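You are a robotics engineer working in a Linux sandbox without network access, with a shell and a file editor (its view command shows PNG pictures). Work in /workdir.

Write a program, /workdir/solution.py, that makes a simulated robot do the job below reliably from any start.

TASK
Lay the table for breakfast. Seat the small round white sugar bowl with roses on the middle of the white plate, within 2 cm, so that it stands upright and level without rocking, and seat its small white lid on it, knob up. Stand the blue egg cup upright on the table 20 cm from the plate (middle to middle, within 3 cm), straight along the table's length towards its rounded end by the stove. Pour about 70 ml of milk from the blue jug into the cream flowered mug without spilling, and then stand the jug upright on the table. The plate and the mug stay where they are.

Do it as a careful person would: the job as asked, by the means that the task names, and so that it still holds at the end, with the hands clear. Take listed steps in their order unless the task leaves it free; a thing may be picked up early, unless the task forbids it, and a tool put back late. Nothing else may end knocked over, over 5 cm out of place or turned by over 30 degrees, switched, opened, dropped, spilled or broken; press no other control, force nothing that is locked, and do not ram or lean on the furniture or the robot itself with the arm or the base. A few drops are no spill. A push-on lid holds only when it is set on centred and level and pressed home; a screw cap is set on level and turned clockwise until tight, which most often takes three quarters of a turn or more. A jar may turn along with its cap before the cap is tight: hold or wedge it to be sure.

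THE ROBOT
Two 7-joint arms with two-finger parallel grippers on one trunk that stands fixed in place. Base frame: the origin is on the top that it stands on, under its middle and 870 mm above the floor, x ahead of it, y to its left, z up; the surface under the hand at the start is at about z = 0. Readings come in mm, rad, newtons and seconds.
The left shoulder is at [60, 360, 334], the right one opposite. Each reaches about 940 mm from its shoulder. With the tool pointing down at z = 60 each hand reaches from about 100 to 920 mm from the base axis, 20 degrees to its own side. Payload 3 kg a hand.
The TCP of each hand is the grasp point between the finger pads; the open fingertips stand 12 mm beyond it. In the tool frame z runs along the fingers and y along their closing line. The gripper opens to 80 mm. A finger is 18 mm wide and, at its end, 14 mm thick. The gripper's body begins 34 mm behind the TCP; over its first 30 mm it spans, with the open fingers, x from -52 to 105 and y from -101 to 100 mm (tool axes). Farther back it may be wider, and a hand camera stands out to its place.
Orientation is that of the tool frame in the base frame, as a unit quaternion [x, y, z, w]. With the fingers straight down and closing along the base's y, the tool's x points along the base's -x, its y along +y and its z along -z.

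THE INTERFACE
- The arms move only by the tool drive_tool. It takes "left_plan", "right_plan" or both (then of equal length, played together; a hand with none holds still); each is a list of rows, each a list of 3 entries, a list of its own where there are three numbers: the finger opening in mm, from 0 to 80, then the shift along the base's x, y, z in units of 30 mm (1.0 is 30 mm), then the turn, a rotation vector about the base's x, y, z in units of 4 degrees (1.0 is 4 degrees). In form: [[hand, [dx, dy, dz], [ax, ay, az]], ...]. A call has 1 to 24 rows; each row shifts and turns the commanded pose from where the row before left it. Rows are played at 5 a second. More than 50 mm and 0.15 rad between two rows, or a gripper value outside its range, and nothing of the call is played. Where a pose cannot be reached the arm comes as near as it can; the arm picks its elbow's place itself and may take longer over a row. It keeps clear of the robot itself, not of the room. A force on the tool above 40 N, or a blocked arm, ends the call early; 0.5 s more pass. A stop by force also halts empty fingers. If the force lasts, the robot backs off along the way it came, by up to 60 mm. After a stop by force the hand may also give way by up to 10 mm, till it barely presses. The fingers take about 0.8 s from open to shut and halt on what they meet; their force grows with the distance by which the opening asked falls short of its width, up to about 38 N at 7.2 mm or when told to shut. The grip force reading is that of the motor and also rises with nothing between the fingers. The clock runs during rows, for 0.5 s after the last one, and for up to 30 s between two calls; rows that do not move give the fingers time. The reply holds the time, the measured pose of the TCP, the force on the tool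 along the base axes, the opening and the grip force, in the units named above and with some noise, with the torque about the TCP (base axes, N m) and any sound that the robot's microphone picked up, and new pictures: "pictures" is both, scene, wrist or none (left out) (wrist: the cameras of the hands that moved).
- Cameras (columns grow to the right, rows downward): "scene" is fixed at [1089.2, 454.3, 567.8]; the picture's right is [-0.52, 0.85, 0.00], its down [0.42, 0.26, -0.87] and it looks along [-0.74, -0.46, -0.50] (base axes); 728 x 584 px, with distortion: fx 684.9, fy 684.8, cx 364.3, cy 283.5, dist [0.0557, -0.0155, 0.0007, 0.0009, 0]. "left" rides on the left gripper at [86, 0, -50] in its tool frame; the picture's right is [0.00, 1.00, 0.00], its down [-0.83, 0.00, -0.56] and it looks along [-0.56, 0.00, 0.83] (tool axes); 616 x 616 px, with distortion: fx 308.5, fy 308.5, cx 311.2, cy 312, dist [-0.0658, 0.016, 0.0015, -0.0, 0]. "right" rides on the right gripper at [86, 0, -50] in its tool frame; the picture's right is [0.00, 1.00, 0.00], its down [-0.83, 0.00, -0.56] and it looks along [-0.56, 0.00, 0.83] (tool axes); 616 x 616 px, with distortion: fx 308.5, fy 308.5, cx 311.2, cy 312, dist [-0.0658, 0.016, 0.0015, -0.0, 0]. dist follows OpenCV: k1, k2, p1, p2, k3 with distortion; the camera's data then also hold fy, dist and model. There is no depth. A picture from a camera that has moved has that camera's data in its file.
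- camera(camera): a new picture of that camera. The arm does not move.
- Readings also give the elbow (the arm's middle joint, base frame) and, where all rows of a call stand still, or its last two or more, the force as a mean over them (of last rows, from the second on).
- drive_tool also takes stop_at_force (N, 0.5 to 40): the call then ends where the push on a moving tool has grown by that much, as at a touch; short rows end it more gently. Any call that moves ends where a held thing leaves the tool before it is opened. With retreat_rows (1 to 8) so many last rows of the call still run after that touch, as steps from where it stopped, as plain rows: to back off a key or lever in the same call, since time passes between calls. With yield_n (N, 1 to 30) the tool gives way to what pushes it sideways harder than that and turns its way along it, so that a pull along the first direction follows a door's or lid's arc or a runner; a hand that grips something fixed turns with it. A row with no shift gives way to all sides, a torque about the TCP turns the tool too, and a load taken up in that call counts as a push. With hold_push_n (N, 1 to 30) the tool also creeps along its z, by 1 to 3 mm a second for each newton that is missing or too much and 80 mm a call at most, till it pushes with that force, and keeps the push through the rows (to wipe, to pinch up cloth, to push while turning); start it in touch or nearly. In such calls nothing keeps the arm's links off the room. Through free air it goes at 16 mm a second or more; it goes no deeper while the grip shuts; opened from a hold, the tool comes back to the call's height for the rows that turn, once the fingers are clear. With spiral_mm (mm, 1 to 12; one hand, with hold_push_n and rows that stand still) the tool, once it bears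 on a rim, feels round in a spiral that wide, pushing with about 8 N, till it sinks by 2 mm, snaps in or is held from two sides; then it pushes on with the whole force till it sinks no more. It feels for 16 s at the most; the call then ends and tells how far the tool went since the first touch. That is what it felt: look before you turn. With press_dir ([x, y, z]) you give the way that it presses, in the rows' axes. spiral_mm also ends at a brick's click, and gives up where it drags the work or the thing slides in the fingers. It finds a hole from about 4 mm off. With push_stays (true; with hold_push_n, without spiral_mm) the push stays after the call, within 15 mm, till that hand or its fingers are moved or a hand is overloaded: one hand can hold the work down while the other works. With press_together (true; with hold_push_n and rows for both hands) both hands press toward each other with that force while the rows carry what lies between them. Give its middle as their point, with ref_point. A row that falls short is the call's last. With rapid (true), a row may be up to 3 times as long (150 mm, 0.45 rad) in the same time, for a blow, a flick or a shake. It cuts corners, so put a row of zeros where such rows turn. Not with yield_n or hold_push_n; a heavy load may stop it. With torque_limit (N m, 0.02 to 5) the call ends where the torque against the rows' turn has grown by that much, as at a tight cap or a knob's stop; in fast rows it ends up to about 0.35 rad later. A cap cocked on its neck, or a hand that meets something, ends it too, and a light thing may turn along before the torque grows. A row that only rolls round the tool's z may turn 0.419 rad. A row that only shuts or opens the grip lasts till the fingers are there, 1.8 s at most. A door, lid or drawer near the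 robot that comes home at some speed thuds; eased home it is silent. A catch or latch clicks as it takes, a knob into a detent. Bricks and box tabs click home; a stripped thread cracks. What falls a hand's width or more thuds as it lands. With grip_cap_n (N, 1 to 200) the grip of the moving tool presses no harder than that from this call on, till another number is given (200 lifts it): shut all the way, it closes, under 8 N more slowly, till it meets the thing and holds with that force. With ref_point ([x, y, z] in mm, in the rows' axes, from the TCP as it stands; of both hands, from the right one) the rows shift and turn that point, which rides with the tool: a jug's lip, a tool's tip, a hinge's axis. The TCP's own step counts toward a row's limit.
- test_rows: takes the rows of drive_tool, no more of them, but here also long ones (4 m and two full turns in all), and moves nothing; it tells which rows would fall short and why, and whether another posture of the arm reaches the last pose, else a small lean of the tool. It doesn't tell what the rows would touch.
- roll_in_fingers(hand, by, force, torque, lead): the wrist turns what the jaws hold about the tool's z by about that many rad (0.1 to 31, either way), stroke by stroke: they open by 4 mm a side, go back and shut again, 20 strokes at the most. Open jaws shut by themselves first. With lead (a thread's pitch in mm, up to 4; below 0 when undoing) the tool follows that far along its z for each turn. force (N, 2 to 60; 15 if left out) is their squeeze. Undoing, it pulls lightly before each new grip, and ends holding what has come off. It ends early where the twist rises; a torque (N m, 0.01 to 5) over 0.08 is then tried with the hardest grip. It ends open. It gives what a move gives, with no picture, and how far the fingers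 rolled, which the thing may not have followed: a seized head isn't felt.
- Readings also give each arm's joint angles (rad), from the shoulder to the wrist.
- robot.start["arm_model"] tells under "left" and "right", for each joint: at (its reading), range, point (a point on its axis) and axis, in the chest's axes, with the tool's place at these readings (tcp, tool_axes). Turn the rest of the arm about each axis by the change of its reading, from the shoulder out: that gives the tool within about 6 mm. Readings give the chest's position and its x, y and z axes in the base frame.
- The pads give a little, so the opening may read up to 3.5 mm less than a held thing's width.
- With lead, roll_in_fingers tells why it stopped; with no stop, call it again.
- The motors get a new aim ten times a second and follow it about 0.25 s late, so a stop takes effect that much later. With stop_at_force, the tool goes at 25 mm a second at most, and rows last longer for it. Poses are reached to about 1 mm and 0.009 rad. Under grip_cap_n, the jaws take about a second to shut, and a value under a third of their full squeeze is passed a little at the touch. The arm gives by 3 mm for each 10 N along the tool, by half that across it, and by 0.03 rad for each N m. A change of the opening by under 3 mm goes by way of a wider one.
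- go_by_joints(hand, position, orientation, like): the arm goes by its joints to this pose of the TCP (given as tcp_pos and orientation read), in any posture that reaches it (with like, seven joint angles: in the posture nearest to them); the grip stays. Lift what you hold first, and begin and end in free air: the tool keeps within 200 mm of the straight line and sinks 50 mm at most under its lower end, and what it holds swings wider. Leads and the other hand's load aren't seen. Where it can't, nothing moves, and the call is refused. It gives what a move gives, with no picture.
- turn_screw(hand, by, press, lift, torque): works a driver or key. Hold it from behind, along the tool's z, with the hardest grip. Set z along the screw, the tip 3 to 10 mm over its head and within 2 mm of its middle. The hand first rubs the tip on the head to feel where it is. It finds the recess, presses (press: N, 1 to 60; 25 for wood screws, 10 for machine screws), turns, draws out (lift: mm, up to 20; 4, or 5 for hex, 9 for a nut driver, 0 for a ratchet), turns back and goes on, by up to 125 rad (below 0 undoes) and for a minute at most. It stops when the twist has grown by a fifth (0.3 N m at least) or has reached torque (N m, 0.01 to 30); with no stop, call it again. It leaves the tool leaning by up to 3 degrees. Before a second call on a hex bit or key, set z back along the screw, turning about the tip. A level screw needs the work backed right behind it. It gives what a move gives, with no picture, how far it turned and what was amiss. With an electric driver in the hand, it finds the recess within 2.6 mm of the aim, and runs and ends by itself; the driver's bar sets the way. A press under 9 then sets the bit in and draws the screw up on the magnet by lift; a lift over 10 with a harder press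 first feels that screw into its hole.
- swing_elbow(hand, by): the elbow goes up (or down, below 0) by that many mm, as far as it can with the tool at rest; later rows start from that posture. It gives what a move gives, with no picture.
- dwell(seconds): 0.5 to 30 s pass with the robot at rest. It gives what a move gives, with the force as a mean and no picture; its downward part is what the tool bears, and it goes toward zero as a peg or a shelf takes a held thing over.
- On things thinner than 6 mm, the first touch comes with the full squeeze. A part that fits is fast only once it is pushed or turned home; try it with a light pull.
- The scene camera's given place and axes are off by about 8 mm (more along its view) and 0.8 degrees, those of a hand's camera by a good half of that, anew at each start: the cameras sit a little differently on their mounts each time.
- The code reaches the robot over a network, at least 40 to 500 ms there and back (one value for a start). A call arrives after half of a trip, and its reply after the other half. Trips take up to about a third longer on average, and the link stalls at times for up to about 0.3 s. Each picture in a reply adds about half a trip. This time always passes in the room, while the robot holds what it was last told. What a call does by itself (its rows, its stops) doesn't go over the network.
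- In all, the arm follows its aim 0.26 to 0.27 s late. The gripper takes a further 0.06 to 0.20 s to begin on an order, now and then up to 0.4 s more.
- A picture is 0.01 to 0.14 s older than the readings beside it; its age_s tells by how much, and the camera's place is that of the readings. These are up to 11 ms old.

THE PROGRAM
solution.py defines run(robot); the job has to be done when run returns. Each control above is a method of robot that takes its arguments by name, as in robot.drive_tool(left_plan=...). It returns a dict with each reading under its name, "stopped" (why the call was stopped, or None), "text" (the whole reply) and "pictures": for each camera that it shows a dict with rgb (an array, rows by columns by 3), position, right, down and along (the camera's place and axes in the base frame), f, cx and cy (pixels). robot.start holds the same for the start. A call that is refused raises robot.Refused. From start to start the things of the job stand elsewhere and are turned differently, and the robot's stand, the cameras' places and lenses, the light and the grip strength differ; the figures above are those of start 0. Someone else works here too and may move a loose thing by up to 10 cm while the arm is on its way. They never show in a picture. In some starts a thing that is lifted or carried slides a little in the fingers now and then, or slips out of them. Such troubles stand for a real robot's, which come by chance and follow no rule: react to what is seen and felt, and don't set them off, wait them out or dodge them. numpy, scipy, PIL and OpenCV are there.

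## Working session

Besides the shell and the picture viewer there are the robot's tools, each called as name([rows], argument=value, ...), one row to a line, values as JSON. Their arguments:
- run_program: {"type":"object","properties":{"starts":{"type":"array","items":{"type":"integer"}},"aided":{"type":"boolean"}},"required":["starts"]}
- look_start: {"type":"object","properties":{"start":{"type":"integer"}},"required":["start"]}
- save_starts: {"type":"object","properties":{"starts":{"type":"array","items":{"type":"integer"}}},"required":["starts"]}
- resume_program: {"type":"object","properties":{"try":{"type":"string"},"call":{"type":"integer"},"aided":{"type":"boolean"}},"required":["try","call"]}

Start 0 reads:
time: 0.0
left_tcp_pos: [558.1, 43.4, 343.5]
left_orientation: [0.0, 1.0, 0.0, 0.0]
left_contact_force: [0.0, 0.0, -0.1]
left_ft_torque: [0.01, 0.01, -0.01]
left_width: 80.1
left_grasp_force: 0.0
left_joint angles: [0.445, 0.119, 0.126, 1.888, -0.016, 1.134, 0.578]
left_elbow: [161.4, 298.8, 638.7]
right_tcp_pos: [405.7, -438.5, 364.5]
right_orientation: [0.0, 1.0, 0.0, 0.0]
right_contact_force: [-0.4, 0.2, -0.4]
right_ft_torque: [0.04, 0.0, -0.02]
right_width: 80.3
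right_grasp_force: 0.0
right_joint angles: [-0.216, -0.634, -0.007, 2.585, -0.003, 1.19, -0.22]
right_elbow: [-57.5, -337.4, 637.7]
chest position: [0.0, -0.0, 334.1]
chest axes: [[1.0, 0.0, 0.0], [0.0, 1.0, 0.0], [0.0, 0.0, 1.0]]
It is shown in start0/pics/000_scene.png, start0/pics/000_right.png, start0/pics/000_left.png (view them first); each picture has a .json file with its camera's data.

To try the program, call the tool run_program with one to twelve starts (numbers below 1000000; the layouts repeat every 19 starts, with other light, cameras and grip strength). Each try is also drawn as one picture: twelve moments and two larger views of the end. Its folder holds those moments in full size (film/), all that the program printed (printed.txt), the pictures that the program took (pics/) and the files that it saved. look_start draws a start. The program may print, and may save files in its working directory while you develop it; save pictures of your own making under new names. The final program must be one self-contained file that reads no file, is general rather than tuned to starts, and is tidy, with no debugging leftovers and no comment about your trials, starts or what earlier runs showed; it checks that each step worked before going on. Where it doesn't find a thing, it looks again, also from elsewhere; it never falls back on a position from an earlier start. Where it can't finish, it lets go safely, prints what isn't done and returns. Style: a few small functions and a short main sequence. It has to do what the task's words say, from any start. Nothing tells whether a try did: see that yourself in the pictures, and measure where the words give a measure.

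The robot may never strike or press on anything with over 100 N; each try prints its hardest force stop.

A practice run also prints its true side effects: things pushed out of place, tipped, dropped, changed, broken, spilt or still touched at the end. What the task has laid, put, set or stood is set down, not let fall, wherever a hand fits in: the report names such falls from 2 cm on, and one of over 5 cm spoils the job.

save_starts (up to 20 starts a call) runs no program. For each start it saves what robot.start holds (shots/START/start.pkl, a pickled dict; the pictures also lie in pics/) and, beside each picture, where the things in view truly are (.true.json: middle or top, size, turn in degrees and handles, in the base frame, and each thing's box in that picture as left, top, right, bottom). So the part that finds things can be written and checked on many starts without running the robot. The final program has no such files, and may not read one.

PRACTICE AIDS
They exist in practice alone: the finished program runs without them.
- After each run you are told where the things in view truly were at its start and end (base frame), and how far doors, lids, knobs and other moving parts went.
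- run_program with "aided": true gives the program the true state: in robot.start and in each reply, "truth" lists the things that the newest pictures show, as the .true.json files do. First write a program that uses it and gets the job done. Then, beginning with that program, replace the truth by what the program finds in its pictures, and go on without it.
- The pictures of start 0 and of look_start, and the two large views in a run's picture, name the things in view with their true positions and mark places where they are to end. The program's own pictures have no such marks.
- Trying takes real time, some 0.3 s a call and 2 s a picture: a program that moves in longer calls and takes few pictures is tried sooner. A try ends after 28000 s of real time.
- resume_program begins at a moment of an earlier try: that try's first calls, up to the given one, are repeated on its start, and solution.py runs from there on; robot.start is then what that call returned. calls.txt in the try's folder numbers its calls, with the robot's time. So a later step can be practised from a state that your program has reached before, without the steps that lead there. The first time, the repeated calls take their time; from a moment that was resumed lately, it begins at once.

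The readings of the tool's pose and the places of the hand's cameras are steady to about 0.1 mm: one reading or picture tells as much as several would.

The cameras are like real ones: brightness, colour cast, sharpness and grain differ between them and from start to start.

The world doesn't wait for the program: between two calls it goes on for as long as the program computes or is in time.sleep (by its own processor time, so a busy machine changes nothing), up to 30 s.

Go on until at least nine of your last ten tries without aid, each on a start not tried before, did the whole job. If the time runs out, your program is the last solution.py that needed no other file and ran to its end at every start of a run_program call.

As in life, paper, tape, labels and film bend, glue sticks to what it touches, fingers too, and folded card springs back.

```bash
cd /workdir; ls -laR . | head -50; cat start0/pics/*.json; nproc; free -g; python3 -c "import cv2, scipy, numpy; print(cv2.__version__, scipy.__version__, numpy.__version__)"
```

```text
.:
total 16
drwxr-xr-x  4 agent agent 4096 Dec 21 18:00 .
drwxr-xr-x 22 root  root  4096 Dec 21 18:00 ..
drwxr-xr-x  2 agent agent 4096 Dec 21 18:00 pics
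drwxr-xr-x  3 agent agent 4096 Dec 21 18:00 start0

./pics:
total 8
drwxr-xr-x 2 agent agent 4096 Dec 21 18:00 .
drwxr-xr-x 4 agent agent 4096 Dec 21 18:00 ..

./start0:
total 12
drwxr-xr-x 3 agent agent 4096 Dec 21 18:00 .
drwxr-xr-x 4 agent agent 4096 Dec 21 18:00 ..
drwxr-xr-x 2 agent agent 4096 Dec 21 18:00 pics

./start0/pics:
total 1280
drwxr-xr-x 2 agent agent   4096 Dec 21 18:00 .
drwxr-xr-x 3 agent agent   4096 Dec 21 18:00 ..
-rw-r--r-- 1 agent agent    265 Jan  1  1970 000_left.json
-rw-r--r-- 1 agent agent 380317 Jan  1  1970 000_left.png
-rw-r--r-- 1 agent agent    270 Jan  1  1970 000_right.json
-rw-r--r-- 1 agent agent 405048 Jan  1  1970 000_right.png
-rw-r--r-- 1 agent agent    272 Jan  1  1970 000_scene.json
-rw-r--r-- 1 agent agent 501926 Jan  1  1970 000_scene.png
{"position": [471.6, 42.9, 394.3], "right": [-0.0013, 1.0, -0.0005], "down": [0.8271, 0.0014, 0.562], "along": [0.562, 0.0004, -0.8271], "f": 308.5, "cx": 311.2, "cy": 312.0, "fy": 308.5, "dist": [-0.0658, 0.016, 0.0015, -0.0, 0], "model": "radial", "age_s": 0.098}{"position": [319.1, -438.3, 414.5], "right": [-0.0009, 1.0, -0.0008], "down": [0.8272, 0.0011, 0.5619], "along": [0.5619, -0.0002, -0.8272], "f": 308.5, "cx": 311.2, "cy": 312.0, "fy": 308.5, "dist": [-0.0658, 0.016, 0.0015, -0.0, 0], "model": "radial", "age_s": 0.087}{"position": [1089.2, 454.3, 567.8], "right": [-0.5241, 0.8516, 0.0], "down": [0.4225, 0.26, -0.8682], "along": [-0.7394, -0.4551, -0.4961], "f": 684.9, "cx": 364.3, "cy": 283.5, "fy": 684.8, "dist": [0.0557, -0.0155, 0.0007, 0.0009, 0], "model": "radial", "age_s": 0.087}2
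               total        used        free      shared  buff/cache   available
Mem:               3           0           3           0           0           3
Swap:              0           0           0
4.12.0 1.16.1 2.3.5
```

View /workdir/start0/pics/000_scene.png

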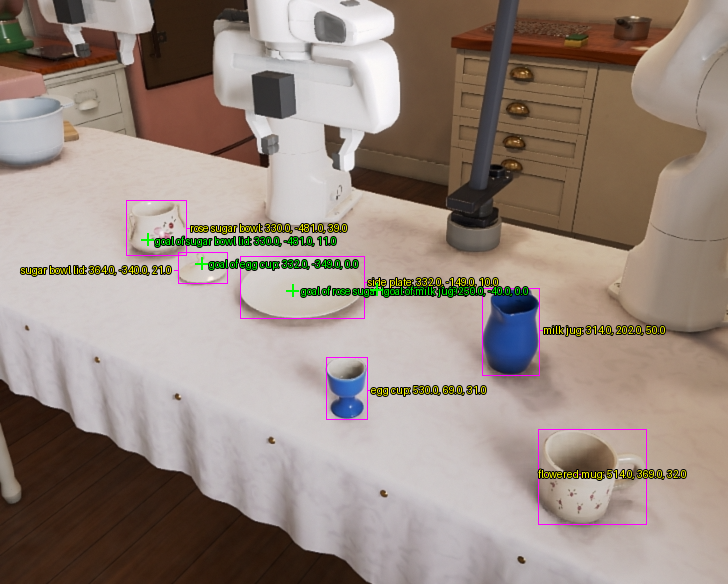

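View /workdir/start0/pics/000_right.png

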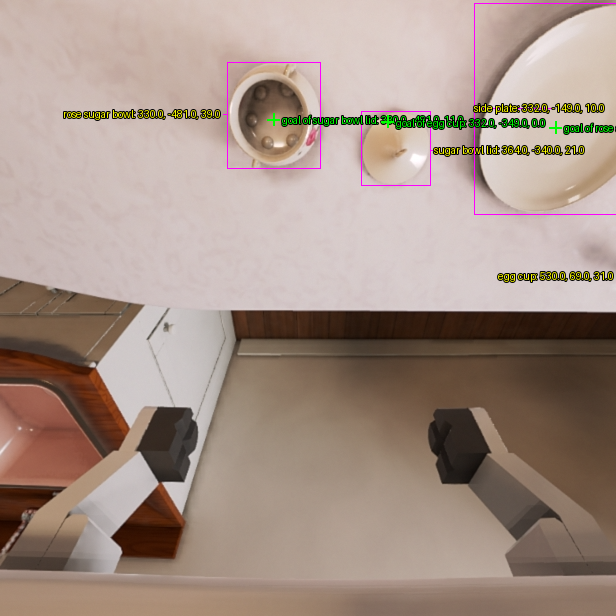

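View /workdir/start0/pics/000_left.png

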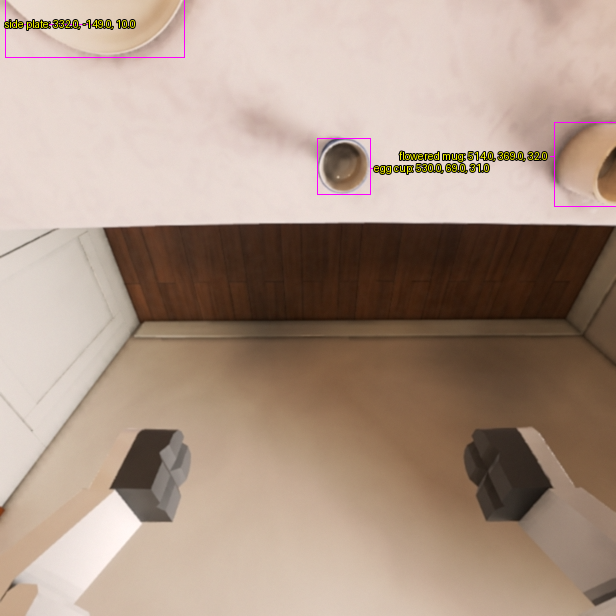

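save_starts(starts=[0,1,2,3,4,5,6,7,8,9,10,11,12,13,14,15,16,17,18])

```text
shots/0: start.pkl, pics/000_scene.true.json, pics/000_right.true.json, pics/000_left.true.json
shots/1: start.pkl, pics/000_scene.true.json, pics/000_right.true.json, pics/000_left.true.json
shots/2: start.pkl, pics/000_scene.true.json, pics/000_right.true.json, pics/000_left.true.json
shots/3: start.pkl, pics/000_scene.true.json, pics/000_right.true.json, pics/000_left.true.json
shots/4: start.pkl, pics/000_scene.true.json, pics/000_right.true.json, pics/000_left.true.json
shots/5: start.pkl, pics/000_scene.true.json, pics/000_right.true.json, pics/000_left.true.json
shots/6: start.pkl, pics/000_scene.true.json, pics/000_right.true.json, pics/000_left.true.json
shots/7: start.pkl, pics/000_scene.true.json, pics/000_right.true.json, pics/000_left.true.json
shots/8: start.pkl, pics/000_scene.true.json, pics/000_right.true.json, pics/000_left.true.json
shots/9: start.pkl, pics/000_scene.true.json, pics/000_right.true.json, pics/000_left.true.json
shots/10: start.pkl, pics/000_scene.true.json, pics/000_right.true.json, pics/000_left.true.json
shots/11: start.pkl, pics/000_scene.true.json, pics/000_right.true.json, pics/000_left.true.json
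shots/12: start.pkl, pics/000_scene.true.json, pics/000_right.true.json, pics/000_left.true.json
shots/13: start.pkl, pics/000_scene.true.json, pics/000_right.true.json, pics/000_left.true.json
shots/14: start.pkl, pics/000_scene.true.json, pics/000_right.true.json, pics/000_left.true.json
shots/15: start.pkl, pics/000_scene.true.json, pics/000_right.true.json, pics/000_left.true.json
shots/16: start.pkl, pics/000_scene.true.json, pics/000_right.true.json, pics/000_left.true.json
shots/17: start.pkl, pics/000_scene.true.json, pics/000_right.true.json, pics/000_left.true.json
shots/18: start.pkl, pics/000_scene.true.json, pics/000_right.true.json, pics/000_left.true.json
```

```bash
cd /workdir; ls shots/0 shots/0/pics; cat shots/0/pics/000_scene.true.json; echo; python3 -c "
import pickle
d=pickle.load(open('shots/0/start.pkl','rb'))
for k,v in d.items():
    if k=='pictures':
        for c,p in v.items():
            print(c,{a:(b if a!='rgb' else b.shape) for a,b in p.items()})
    else: print(k,repr(v))
"
```

```text
shots/0:
pics
start.pkl

shots/0/pics:
000_left.json
000_left.png
000_left.true.json
000_right.json
000_right.png
000_right.true.json
000_scene.json
000_scene.png
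000_scene.true.json
{"time_s": 0.0, "things": [{"name": "rose sugar bowl", "centre": [330.0, -481.0, 39.0], "size": [111.0, 94.0, 78.0], "yaw": 155.0, "tilt": 0, "foot_top_z": [0.0, 78.0], "box": [126, 200, 186, 255]}, {"name": "side plate", "top": [332.0, -149.0, 6.0], "size": [117.0, 117.0], "yaw": -180.0}, {"name": "sugar bowl lid", "centre": [364.0, -340.0, 21.0], "size": [80.0, 80.0, 42.0], "yaw": 121.0, "tilt": 0, "foot_top_z": [0.0, 42.0], "box": [178, 252, 227, 283]}, {"name": "egg cup", "centre": [530.0, 69.0, 31.0], "size": [50.0, 50.0, 62.0], "yaw": 0.0, "tilt": 0, "foot_top_z": [0.0, 62.0], "box": [326, 357, 367, 419]}, {"name": "work table", "top": [250.0, -40.0, 0.0], "size": [640.0, 1200.0], "yaw": -180.0}, {"name": "milk jug", "centre": [314.0, 202.0, 50.0], "size": [115.0, 75.0, 100.0], "yaw": -175.0, "tilt": 0, "foot_top_z": [0.0, 100.0], "handles": [[261.0, 198.0, 64.0]], "box": [482, 288, 539, 375]}, {"name": "flowered mug", "centre": [514.0, 369.0, 32.0], "size": [111.0, 72.0, 64.0], "yaw": 129.0, "tilt": 0, "foot_top_z": [0.0, 64.0], "handles": [[484.0, 407.0, 37.0]], "box": [538, 429, 646, 524]}, {"name": "side plate", "centre": [332.0, -149.0, 10.0], "size": [200.0, 197.0, 20.0], "yaw": -180.0, "tilt": 0, "foot_top_z": [0.0, 20.0], "box": [240, 256, 364, 318]}]}
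stopped None
text 'time: 0.0\nleft_tcp_pos: [558.1, 43.4, 343.5]\nleft_orientation: [0.0, 1.0, 0.0, 0.0]\nleft_contact_force: [0.0, 0.0, -0.1]\nleft_ft_torque: [0.01, 0.01, -0.01]\nleft_width: 80.1\nleft_grasp_force: 0.0\nleft_joint angles: [0.445, 0.119, 0.126, 1.888, -0.016, 1.134, 0.578]\nleft_elbow: [161.4, 298.8, 638.7]\nright_tcp_pos: [405.7, -438.5, 364.5]\nright_orientation: [0.0, 1.0, 0.0, 0.0]\nright_contact_force: [-0.4, 0.2, -0.4]\nright_ft_torque: [0.04, 0.0, -0.02]\nright_width: 80.3\nright_grasp_force: 0.0\nright_joint angles: [-0.216, -0.634, -0.007, 2.585, -0.003, 1.19, -0.22]\nright_elbow: [-57.5, -337.4, 637.7]\nchest position: [0.0, -0.0, 334.1]\nchest axes: [[1.0, 0.0, 0.0], [0.0, 1.0, 0.0], [0.0, 0.0, 1.0]]'
time 0.0
left_tcp_pos [558.1, 43.4, 343.5]
left_orientation [0.0, 1.0, 0.0, 0.0]
left_contact_force [0.0, 0.0, -0.1]
left_ft_torque [0.01, 0.01, -0.01]
left_width 80.1
left_grasp_force 0.0
left_joint angles [0.445, 0.119, 0.126, 1.888, -0.016, 1.134, 0.578]
left_elbow [161.4, 298.8, 638.7]
right_tcp_pos [405.7, -438.5, 364.5]
right_orientation [0.0, 1.0, 0.0, 0.0]
right_contact_force [-0.4, 0.2, -0.4]
right_ft_torque [0.04, 0.0, -0.02]
right_width 80.3
right_grasp_force 0.0
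right_joint angles [-0.216, -0.634, -0.007, 2.585, -0.003, 1.19, -0.22]
right_elbow [-57.5, -337.4, 637.7]
chest position [0.0, -0.0, 334.1]
chest axes [[1.0, 0.0, 0.0], [0.0, 1.0, 0.0], [0.0, 0.0, 1.0]]
scene {'position': array([1089.2,  454.3,  567.8]), 'right': array([-0.5241,  0.8516,  0.    ]), 'down': array([ 0.4225,  0.26  , -0.8682]), 'along': array([-0.7394, -0.4551, -0.4961]), 'f': 684.9, 'cx': 364.3, 'cy': 283.5, 'fy': 684.8, 'dist': array([ 0.0557, -0.0155,  0.0007,  0.0009,  0.    ]), 'model': 'radial', 'age_s': 0.087, 'rgb': (584, 728, 3)}
right {'position': array([ 319.1, -438.3,  414.5]), 'right': array([-9.e-04,  1.e+00, -8.e-04]), 'down': array([0.8272, 0.0011, 0.5619]), 'along': array([ 5.619e-01, -2.000e-04, -8.272e-01]), 'f': 308.5, 'cx': 311.2, 'cy': 312.0, 'fy': 308.5, 'dist': array([-0.0658,  0.016 ,  0.0015, -0.    ,  0.    ]), 'model': 'radial', 'age_s': 0.087, 'rgb': (616, 616, 3)}
left {'position': array([471.6,  42.9, 394.3]), 'right': array([-1.3e-03,  1.0e+00, -5.0e-04]), 'down': array([0.8271, 0.0014, 0.562 ]), 'along': array([ 5.620e-01,  4.000e-04, -8.271e-01]), 'f': 308.5, 'cx': 311.2, 'cy': 312.0, 'fy': 308.5, 'dist': array([-0.0658,  0.016 ,  0.0015, -0.    ,  0.    ]), 'model': 'radial', 'age_s': 0.098, 'rgb': (616, 616, 3)}
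arm_model {'left': {'at': [0.44558, 0.11938, 0.12601, 1.88862, -0.01641, 1.13446, 0.57753], 'range': [[-2.86234, 2.86234], [-1.72788, 1.72788], [-2.86234, 2.86234], [0.10472, 3.03687], [-2.86234, 2.86234], [-0.57596, 3.12414], [-3.64774, 2.07694]], 'point': [[60.0, 360.0, 0.0], [60.0, 360.0, 0.0], [94.0, 343.8, 313.8], [162.8, 299.4, 304.0], [484.4, 91.5, 216.5], [484.4, 91.5, 216.5], [558.1, 43.4, 109.5]], 'axis': [[0.0, 0.0, -1.0], [0.4309, 0.9024, 0.0], [-0.1075, 0.0514, -0.9929], [0.5401, 0.8415, -0.015], [-0.7593, 0.4949, 0.4226], [0.546, 0.8378, 0.0], [0.0, 0.0001, 1.0]], 'slides': [False, False, False, False, False, False, False], 'tcp': [558.1, 43.4, 9.5], 'tool_axes': [[-1.0, 0.0, 0.0], [0.0, 1.0, -0.0001], [0.0, -0.0001, -1.0]]}, 'right': {'at': [-0.21625, -0.63373, -0.00628, 2.58483, -0.00401, 1.19049, -0.21991], 'range': [[-2.86234, 2.86234], [-1.72788, 1.72788], [-2.86234, 2.86234], [0.10472, 3.03687], [-2.86234, 2.86234], [-0.57596, 3.12414], [-3.64774, 2.07694]], 'point': [[60.0, -360.0, 0.0], [60.0, -360.0, 0.0], [-122.8, -319.8, 254.7], [-58.0, -334.6, 303.5], [319.8, -419.4, 237.6], [319.8, -419.4, 237.6], [405.7, -438.6, 130.6]], 'axis': [[0.0, 0.0, 1.0], [0.2146, 0.9767, 0.0], [-0.5784, 0.1271, 0.8058], [0.2195, 0.9756, 0.0037], [0.9062, -0.2025, -0.3712], [0.2181, 0.9759, -0.0001], [0.0, -0.0001, -1.0]], 'slides': [False, False, False, False, False, False, False], 'tcp': [405.7, -438.6, 30.6], 'tool_axes': [[-1.0, -0.0001, 0.0], [-0.0001, 1.0, -0.0001], [0.0, -0.0001, -1.0]]}}
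```

```bash
cd /workdir; mkdir -p dev; cat > dev/mont.py <<'E'
import pickle, cv2, numpy as np, sys
def mont(ims, cols, scale=1.0):
    ims=[cv2.resize(i,None,fx=scale,fy=scale,interpolation=cv2.INTER_AREA if scale<1 else cv2.INTER_CUBIC) for i in ims]
    h=max(i.shape[0] for i in ims); w=max(i.shape[1] for i in ims)
    rows=(len(ims)+cols-1)//cols
    M=np.zeros((rows*h,cols*w,3),np.uint8)
    for k,i in enumerate(ims):
        M[k//cols*h:k//cols*h+i.shape[0],k%cols*w:k%cols*w+i.shape[1]]=i
    return M
if __name__=='__main__':
    ims=[]
    for s in range(19):
        d=pickle.load(open(f'shots/{s}/start.pkl','rb'))
        im=d['pictures']['scene']['rgb'][:,:,::-1].copy()
        cv2.putText(im,str(s),(10,40),0,1.3,(0,255,0),3)
        ims.append(im)
    cv2.imwrite('dev/m1.png',mont(ims[:9],3,0.75))
    cv2.imwrite('dev/m2.png',mont(ims[9:],4,0.65))
E
python3 dev/mont.py
```

```text
(no output)
```

View /workdir/dev/m1.png

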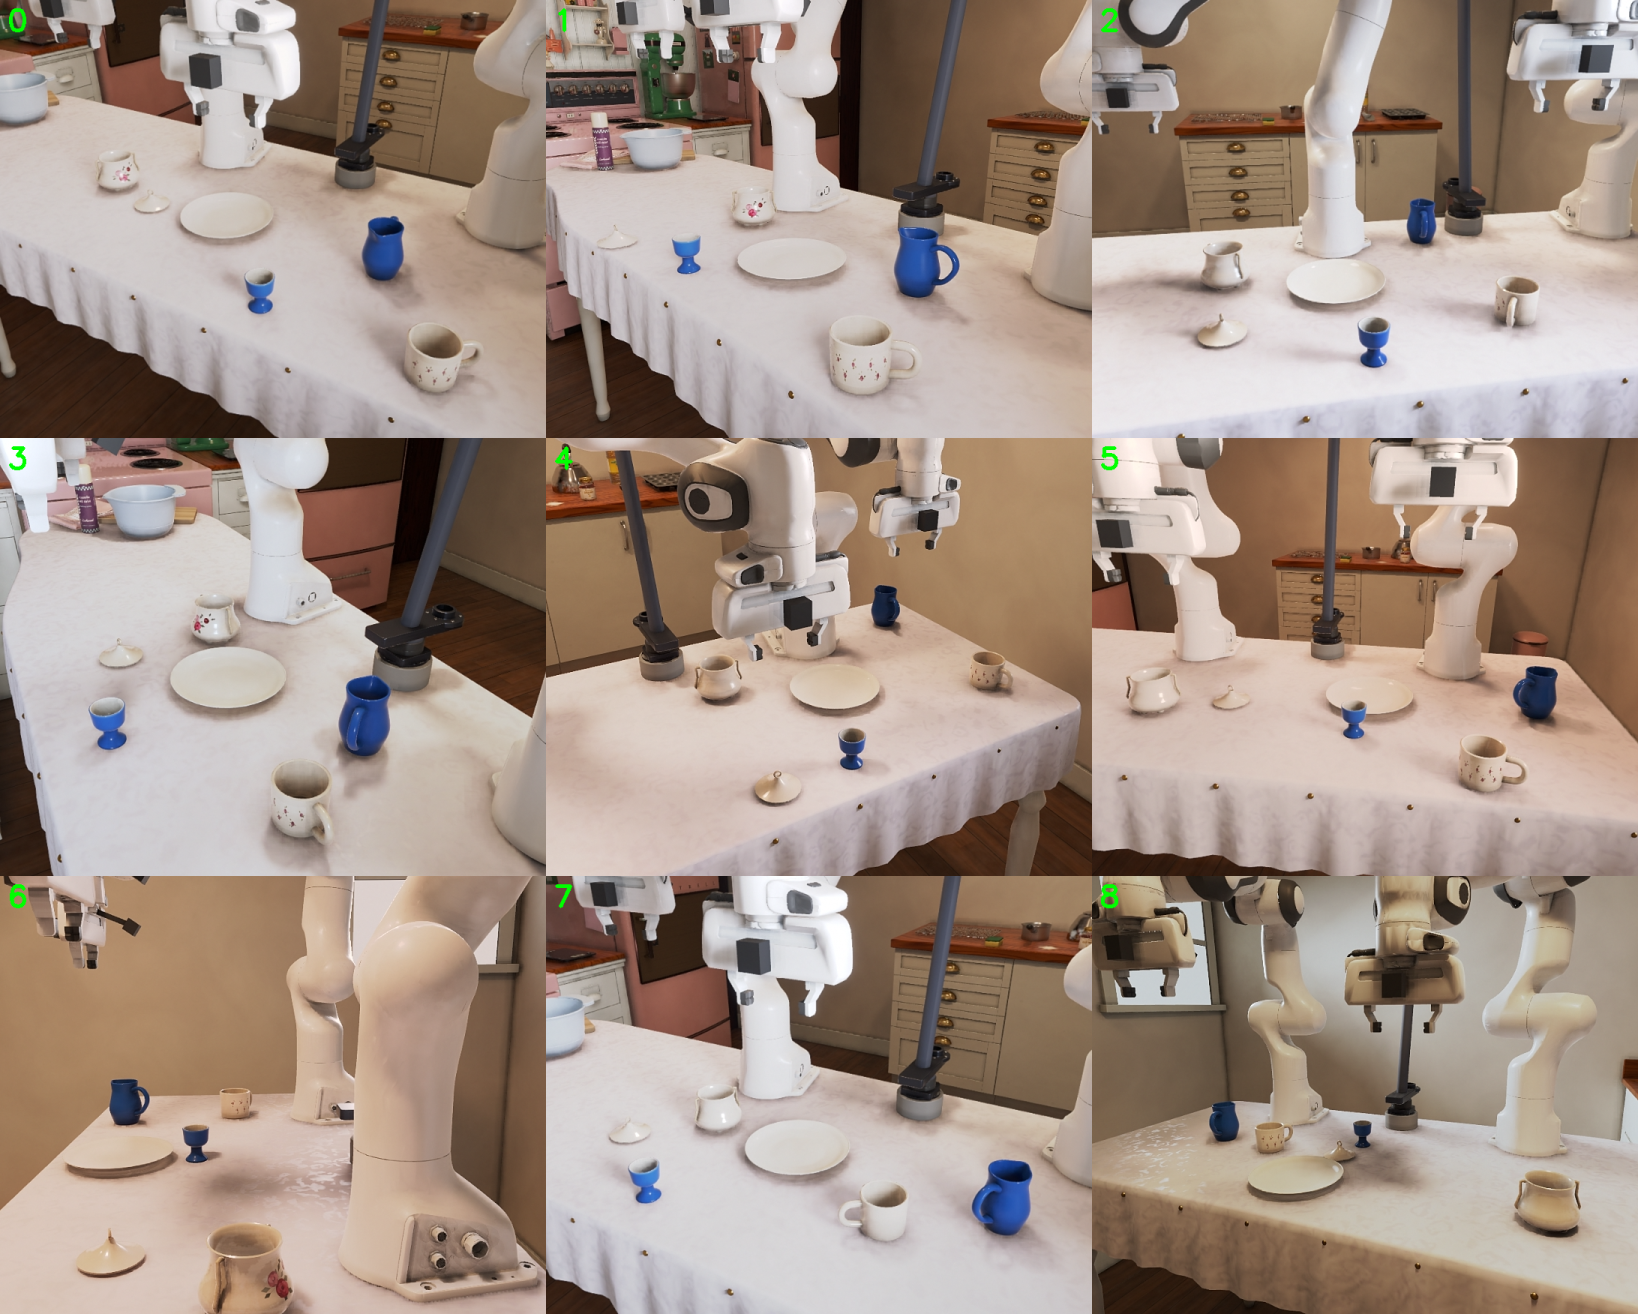

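View /workdir/dev/m2.png

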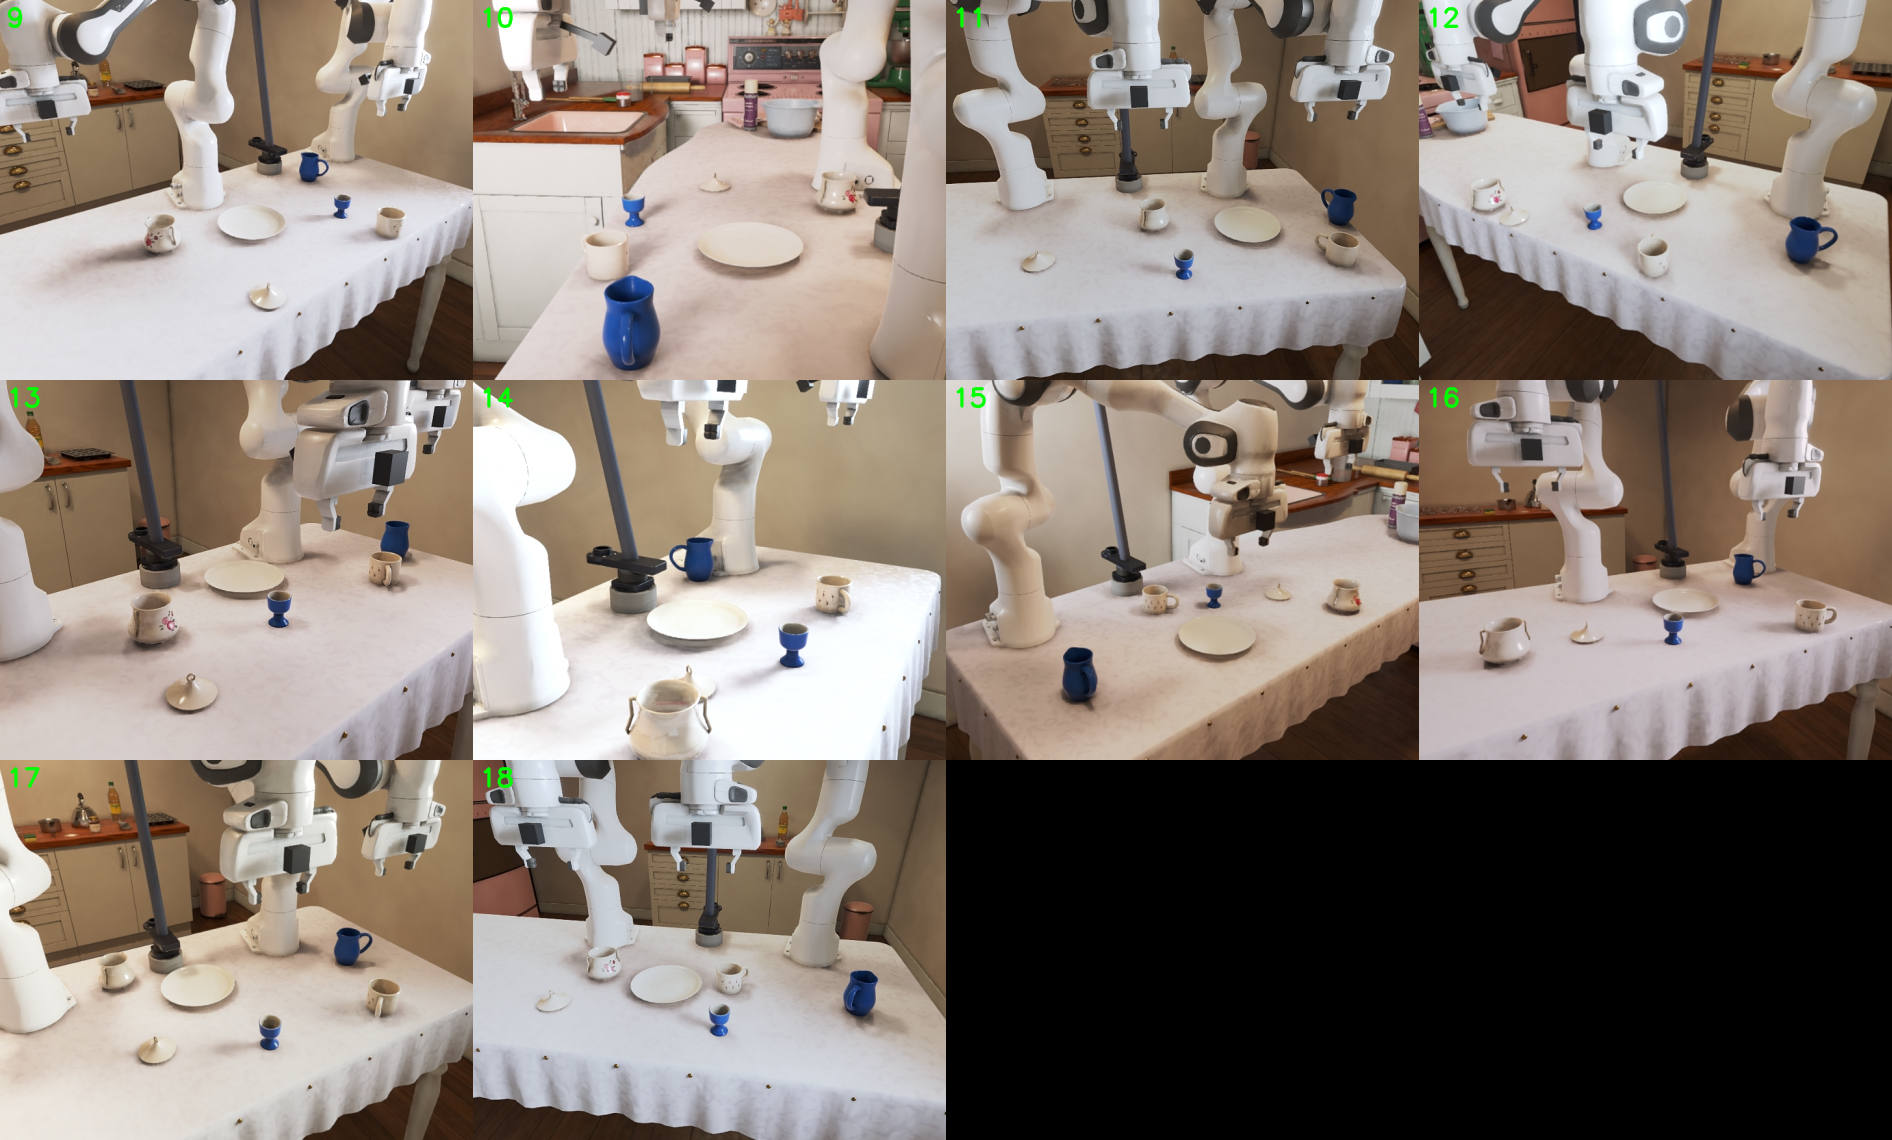

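```bash
cd /workdir; cat > dev/tab.py <<'E'
import pickle, json, numpy as np
for s in range(19):
    d=pickle.load(open(f'shots/{s}/start.pkl','rb'))
    T={}
    for c in ['scene','left','right']:
        for t in json.load(open(f'shots/{s}/pics/000_{c}.true.json'))['things']:
            if 'centre' in t: T[t['name']]=t
            elif t['name']=='work table': T['table']=t
    print(s,'L',d['left_tcp_pos'],'R',d['right_tcp_pos'],'cam',d['pictures']['scene']['position'],d['pictures']['scene']['f'],d['pictures']['left']['f'],d['pictures']['left']['rgb'].shape)
    print('    ',' | '.join(f"{k.split()[-1]} {t.get('centre',t.get('top'))[0]:.0f},{t.get('centre',t.get('top'))[1]:.0f},{t.get('centre',t.get('top'))[2]:.0f} y{t['yaw']:.0f}" for k,t in sorted(T.items())))
    if s in (0,1,2,3): print('    ',[(k,t['size']) for k,t in T.items()])
E
python3 dev/tab.py
```

```text
0 L [558.1, 43.4, 343.5] R [405.7, -438.5, 364.5] cam [1089.2  454.3  567.8] 684.9 308.5 (616, 616, 3)
     cup 530,69,31 y0 | mug 514,369,32 y129 | jug 314,202,50 y-175 | bowl 330,-481,39 y155 | plate 332,-149,10 y-180 | lid 364,-340,21 y121 | table 250,-40,0 y-180
     [('rose sugar bowl', [111.0, 94.0, 78.0]), ('sugar bowl lid', [80.0, 80.0, 42.0]), ('egg cup', [50.0, 50.0, 62.0]), ('table', [640.0, 1200.0]), ('milk jug', [115.0, 75.0, 100.0]), ('flowered mug', [111.0, 72.0, 64.0]), ('side plate', [200.0, 197.0, 20.0])]
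1 L [483.0, 45.6, 375.7] R [437.3, -315.0, 381.4] cam [899.1 638.4 368.9] 673.9 308.5 (616, 616, 3)
     cup 483,-162,31 y169 | mug 489,293,32 y120 | jug 254,195,50 y89 | bowl 232,-306,39 y140 | plate 337,-42,10 y-180 | lid 520,-391,21 y-92 | table 200,10,0 y-180
     [('rose sugar bowl', [111.0, 94.0, 78.0]), ('sugar bowl lid', [80.0, 80.0, 42.0]), ('egg cup', [50.0, 50.0, 62.0]), ('table', [640.0, 1200.0]), ('milk jug', [115.0, 75.0, 100.0]), ('flowered mug', [111.0, 72.0, 64.0]), ('side plate', [200.0, 197.0, 20.0])]
2 L [482.8, -48.1, 383.8] R [68.6, -779.8, 301.9] cam [1162.7 -484.4  451.5] 649.3 308.5 (616, 616, 3)
     cup 525,-354,31 y-78 | mug 458,-88,32 y-35 | jug 74,-139,50 y-11 | bowl 214,-600,39 y-136 | lid 412,-590,21 y22 | table 250,-190,0 y-180
     [('rose sugar bowl', [111.0, 94.0, 78.0]), ('sugar bowl lid', [80.0, 80.0, 42.0]), ('egg cup', [50.0, 50.0, 62.0]), ('table', [640.0, 1200.0]), ('milk jug', [115.0, 75.0, 100.0]), ('flowered mug', [111.0, 72.0, 64.0])]
3 L [555.1, -20.6, 361.9] R [460.7, -350.3, 331.9] cam [616.4 641.3 523.8] 738.3 308.5 (616, 616, 3)
     cup 504,-55,31 y-120 | mug 336,225,32 y88 | jug 192,136,50 y38 | bowl 233,-294,39 y103 | plate 285,-118,10 y-180 | lid 426,-293,21 y-74 | table 250,60,0 y-180
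     [('rose sugar bowl', [111.0, 94.0, 78.0]), ('sugar bowl lid', [80.0, 80.0, 42.0]), ('egg cup', [50.0, 50.0, 62.0]), ('table', [640.0, 1200.0]), ('milk jug', [115.0, 75.0, 100.0]), ('flowered mug', [111.0, 72.0, 64.0]), ('side plate', [200.0, 197.0, 20.0])]
4 L [327.0, 463.3, 320.1] R [575.2, 40.9, 303.7] cam [1261.  -301.8  665.4] 792.1 308.5 (616, 616, 3)
     cup 524,195,31 y125 | mug 446,620,32 y4 | jug 52,616,50 y-8 | bowl 166,77,39 y-97 | plate 290,301,10 y180 | lid 523,45,21 y-100 | table 250,110,0 y180
5 L [512.4, 284.8, 395.8] R [567.0, -157.7, 319.3] cam [1186.2  271.9  443.6] 563.3 308.5 (616, 616, 3)
     cup 440,152,31 y-1 | mug 555,400,32 y72 | jug 298,515,50 y-51 | bowl 403,-288,39 y-71 | lid 350,-141,21 y82 | table 250,60,0 y-180
6 L [449.0, 295.9, 394.0] R [547.7, -168.7, 368.4] cam [244.6 985.  335.4] 753.6 308.5 (616, 616, 3)
     cup 335,-42,31 y170 | mug 256,-389,32 y-125 | jug 509,-324,50 y145 | bowl 244,457,39 y-124 | plate 478,-44,10 y0 | lid 407,341,21 y103 | table 250,-10,0 y0
7 L [483.3, -43.6, 368.8] R [340.5, -444.7, 402.0] cam [1034.2  329.7  559.8] 731.0 308.5 (616, 616, 3)
     cup 522,-292,31 y102 | mug 416,74,32 y-48 | jug 322,239,50 y-25 | bowl 270,-344,39 y-22 | plate 285,-140,10 y-180 | lid 387,-477,21 y-176 | table 250,60,0 y-180
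8 L [496.0, 166.7, 334.6] R [634.5, -249.9, 397.8] cam [1169.   400.9  365.3] 544.8 308.5 (616, 616, 3)
     cup 205,-40,31 y-111 | mug 305,-245,32 y161 | jug 311,-420,50 y16 | bowl 445,408,39 y-69 | plate 465,-78,10 y0 | lid 301,-60,21 y-100 | table 250,-110,0 y0
9 L [485.0, -15.5, 338.3] R [68.8, -779.9, 310.6] cam [ 997.3 -939.7  556. ] 561.1 308.5 (616, 616, 3)
     cup 412,-76,31 y-78 | mug 549,-35,32 y113 | jug 176,63,50 y15 | bowl 230,-595,39 y16 | lid 549,-503,21 y122 | table 250,-190,0 y-180
10 L [610.0, 158.2, 322.4] R [486.0, -217.6, 385.2] cam [296.6 954.8 425. ] 792.1 308.5 (616, 616, 3)
     cup 542,-71,31 y-52 | mug 553,142,32 y-36 | jug 439,403,50 y100 | bowl 93,-196,39 y-142 | lid 386,-328,21 y-105 | table 250,110,0 y-180
11 L [455.4, 493.8, 386.4] R [481.1, 63.2, 390.5] cam [1192.9   67.6  594.7] 525.5 308.5 (616, 616, 3)
     cup 507,151,31 y-159 | mug 478,559,32 y-139 | jug 298,657,50 y-156 | bowl 277,82,39 y-40 | plate 321,367,10 y180 | lid 417,-224,21 y-3
12 L [555.7, 67.3, 324.3] R [463.7, -486.2, 308.5] cam [1047.2  433.7  582.1] 532.3 308.5 (616, 616, 3)
     cup 434,-117,31 y83 | mug 486,105,32 y-151 | jug 283,427,50 y114 | bowl 503,-465,39 y173 | lid 517,-345,21 y71 | table 200,-40,0 y-180
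13 L [439.9, 346.2, 332.2] R [572.6, -26.7, 298.0] cam [ 904.7 -491.4  459.6] 665.7 308.5 (616, 616, 3)
     cup 343,76,31 y46 | mug 372,410,32 y-49 | jug 284,601,50 y105 | bowl 224,-146,39 y110 | lid 417,-189,21 y71 | table 250,60,0 y180
14 L [338.5, 302.8, 389.6] R [338.3, -303.1, 389.4] cam [ 649.5 -823.   418. ] 792.1 308.5 (616, 616, 3)
     cup 391,-74,31 y111 | mug 393,184,32 y-48 | jug 18,215,50 y-133 | bowl 339,-373,39 y-150 | lid 286,-237,21 y154 | table 200,-40,0 y180
15 L [424.3, 445.4, 396.5] R [556.5, -59.4, 319.2] cam [1237.4 -811.7  680.2] 777.9 308.5 (616, 616, 3)
     cup 256,135,31 y64 | mug 183,-5,32 y36 | jug 403,-385,50 y-6 | bowl 511,414,39 y88 | plate 408,2,10 y0 | lid 333,335,21 y107 | table 250,90,0 y0
16 L [556.9, -57.2, 308.3] R [418.3, -555.1, 373.1] cam [1183.7 -677.1  424.5] 573.2 308.5 (616, 616, 3)
     cup 464,-263,31 y-5 | mug 558,110,32 y68 | jug 199,193,50 y34 | bowl 366,-626,39 y-79 | plate 279,-115,10 y-180 | lid 348,-440,21 y164
17 L [372.1, 470.3, 327.7] R [480.1, 70.1, 379.6] cam [ 972.  -278.1  595.3] 586.8 308.5 (616, 616, 3)
     cup 436,90,31 y-141 | mug 471,387,32 y-55 | jug 254,499,50 y72 | bowl 25,-152,39 y-45 | lid 336,-136,21 y-163 | table 200,60,0 y180
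18 L [480.2, 68.9, 390.5] R [465.2, -259.5, 376.4] cam [1115.8  173.   536.7] 528.6 308.5 (616, 616, 3)
     cup 485,103,31 y125 | mug 287,119,32 y131 | jug 358,431,50 y-34 | bowl 289,-272,39 y141 | plate 328,-68,10 y180 | lid 447,-340,21 y103 | table 250,10,0 y180
```

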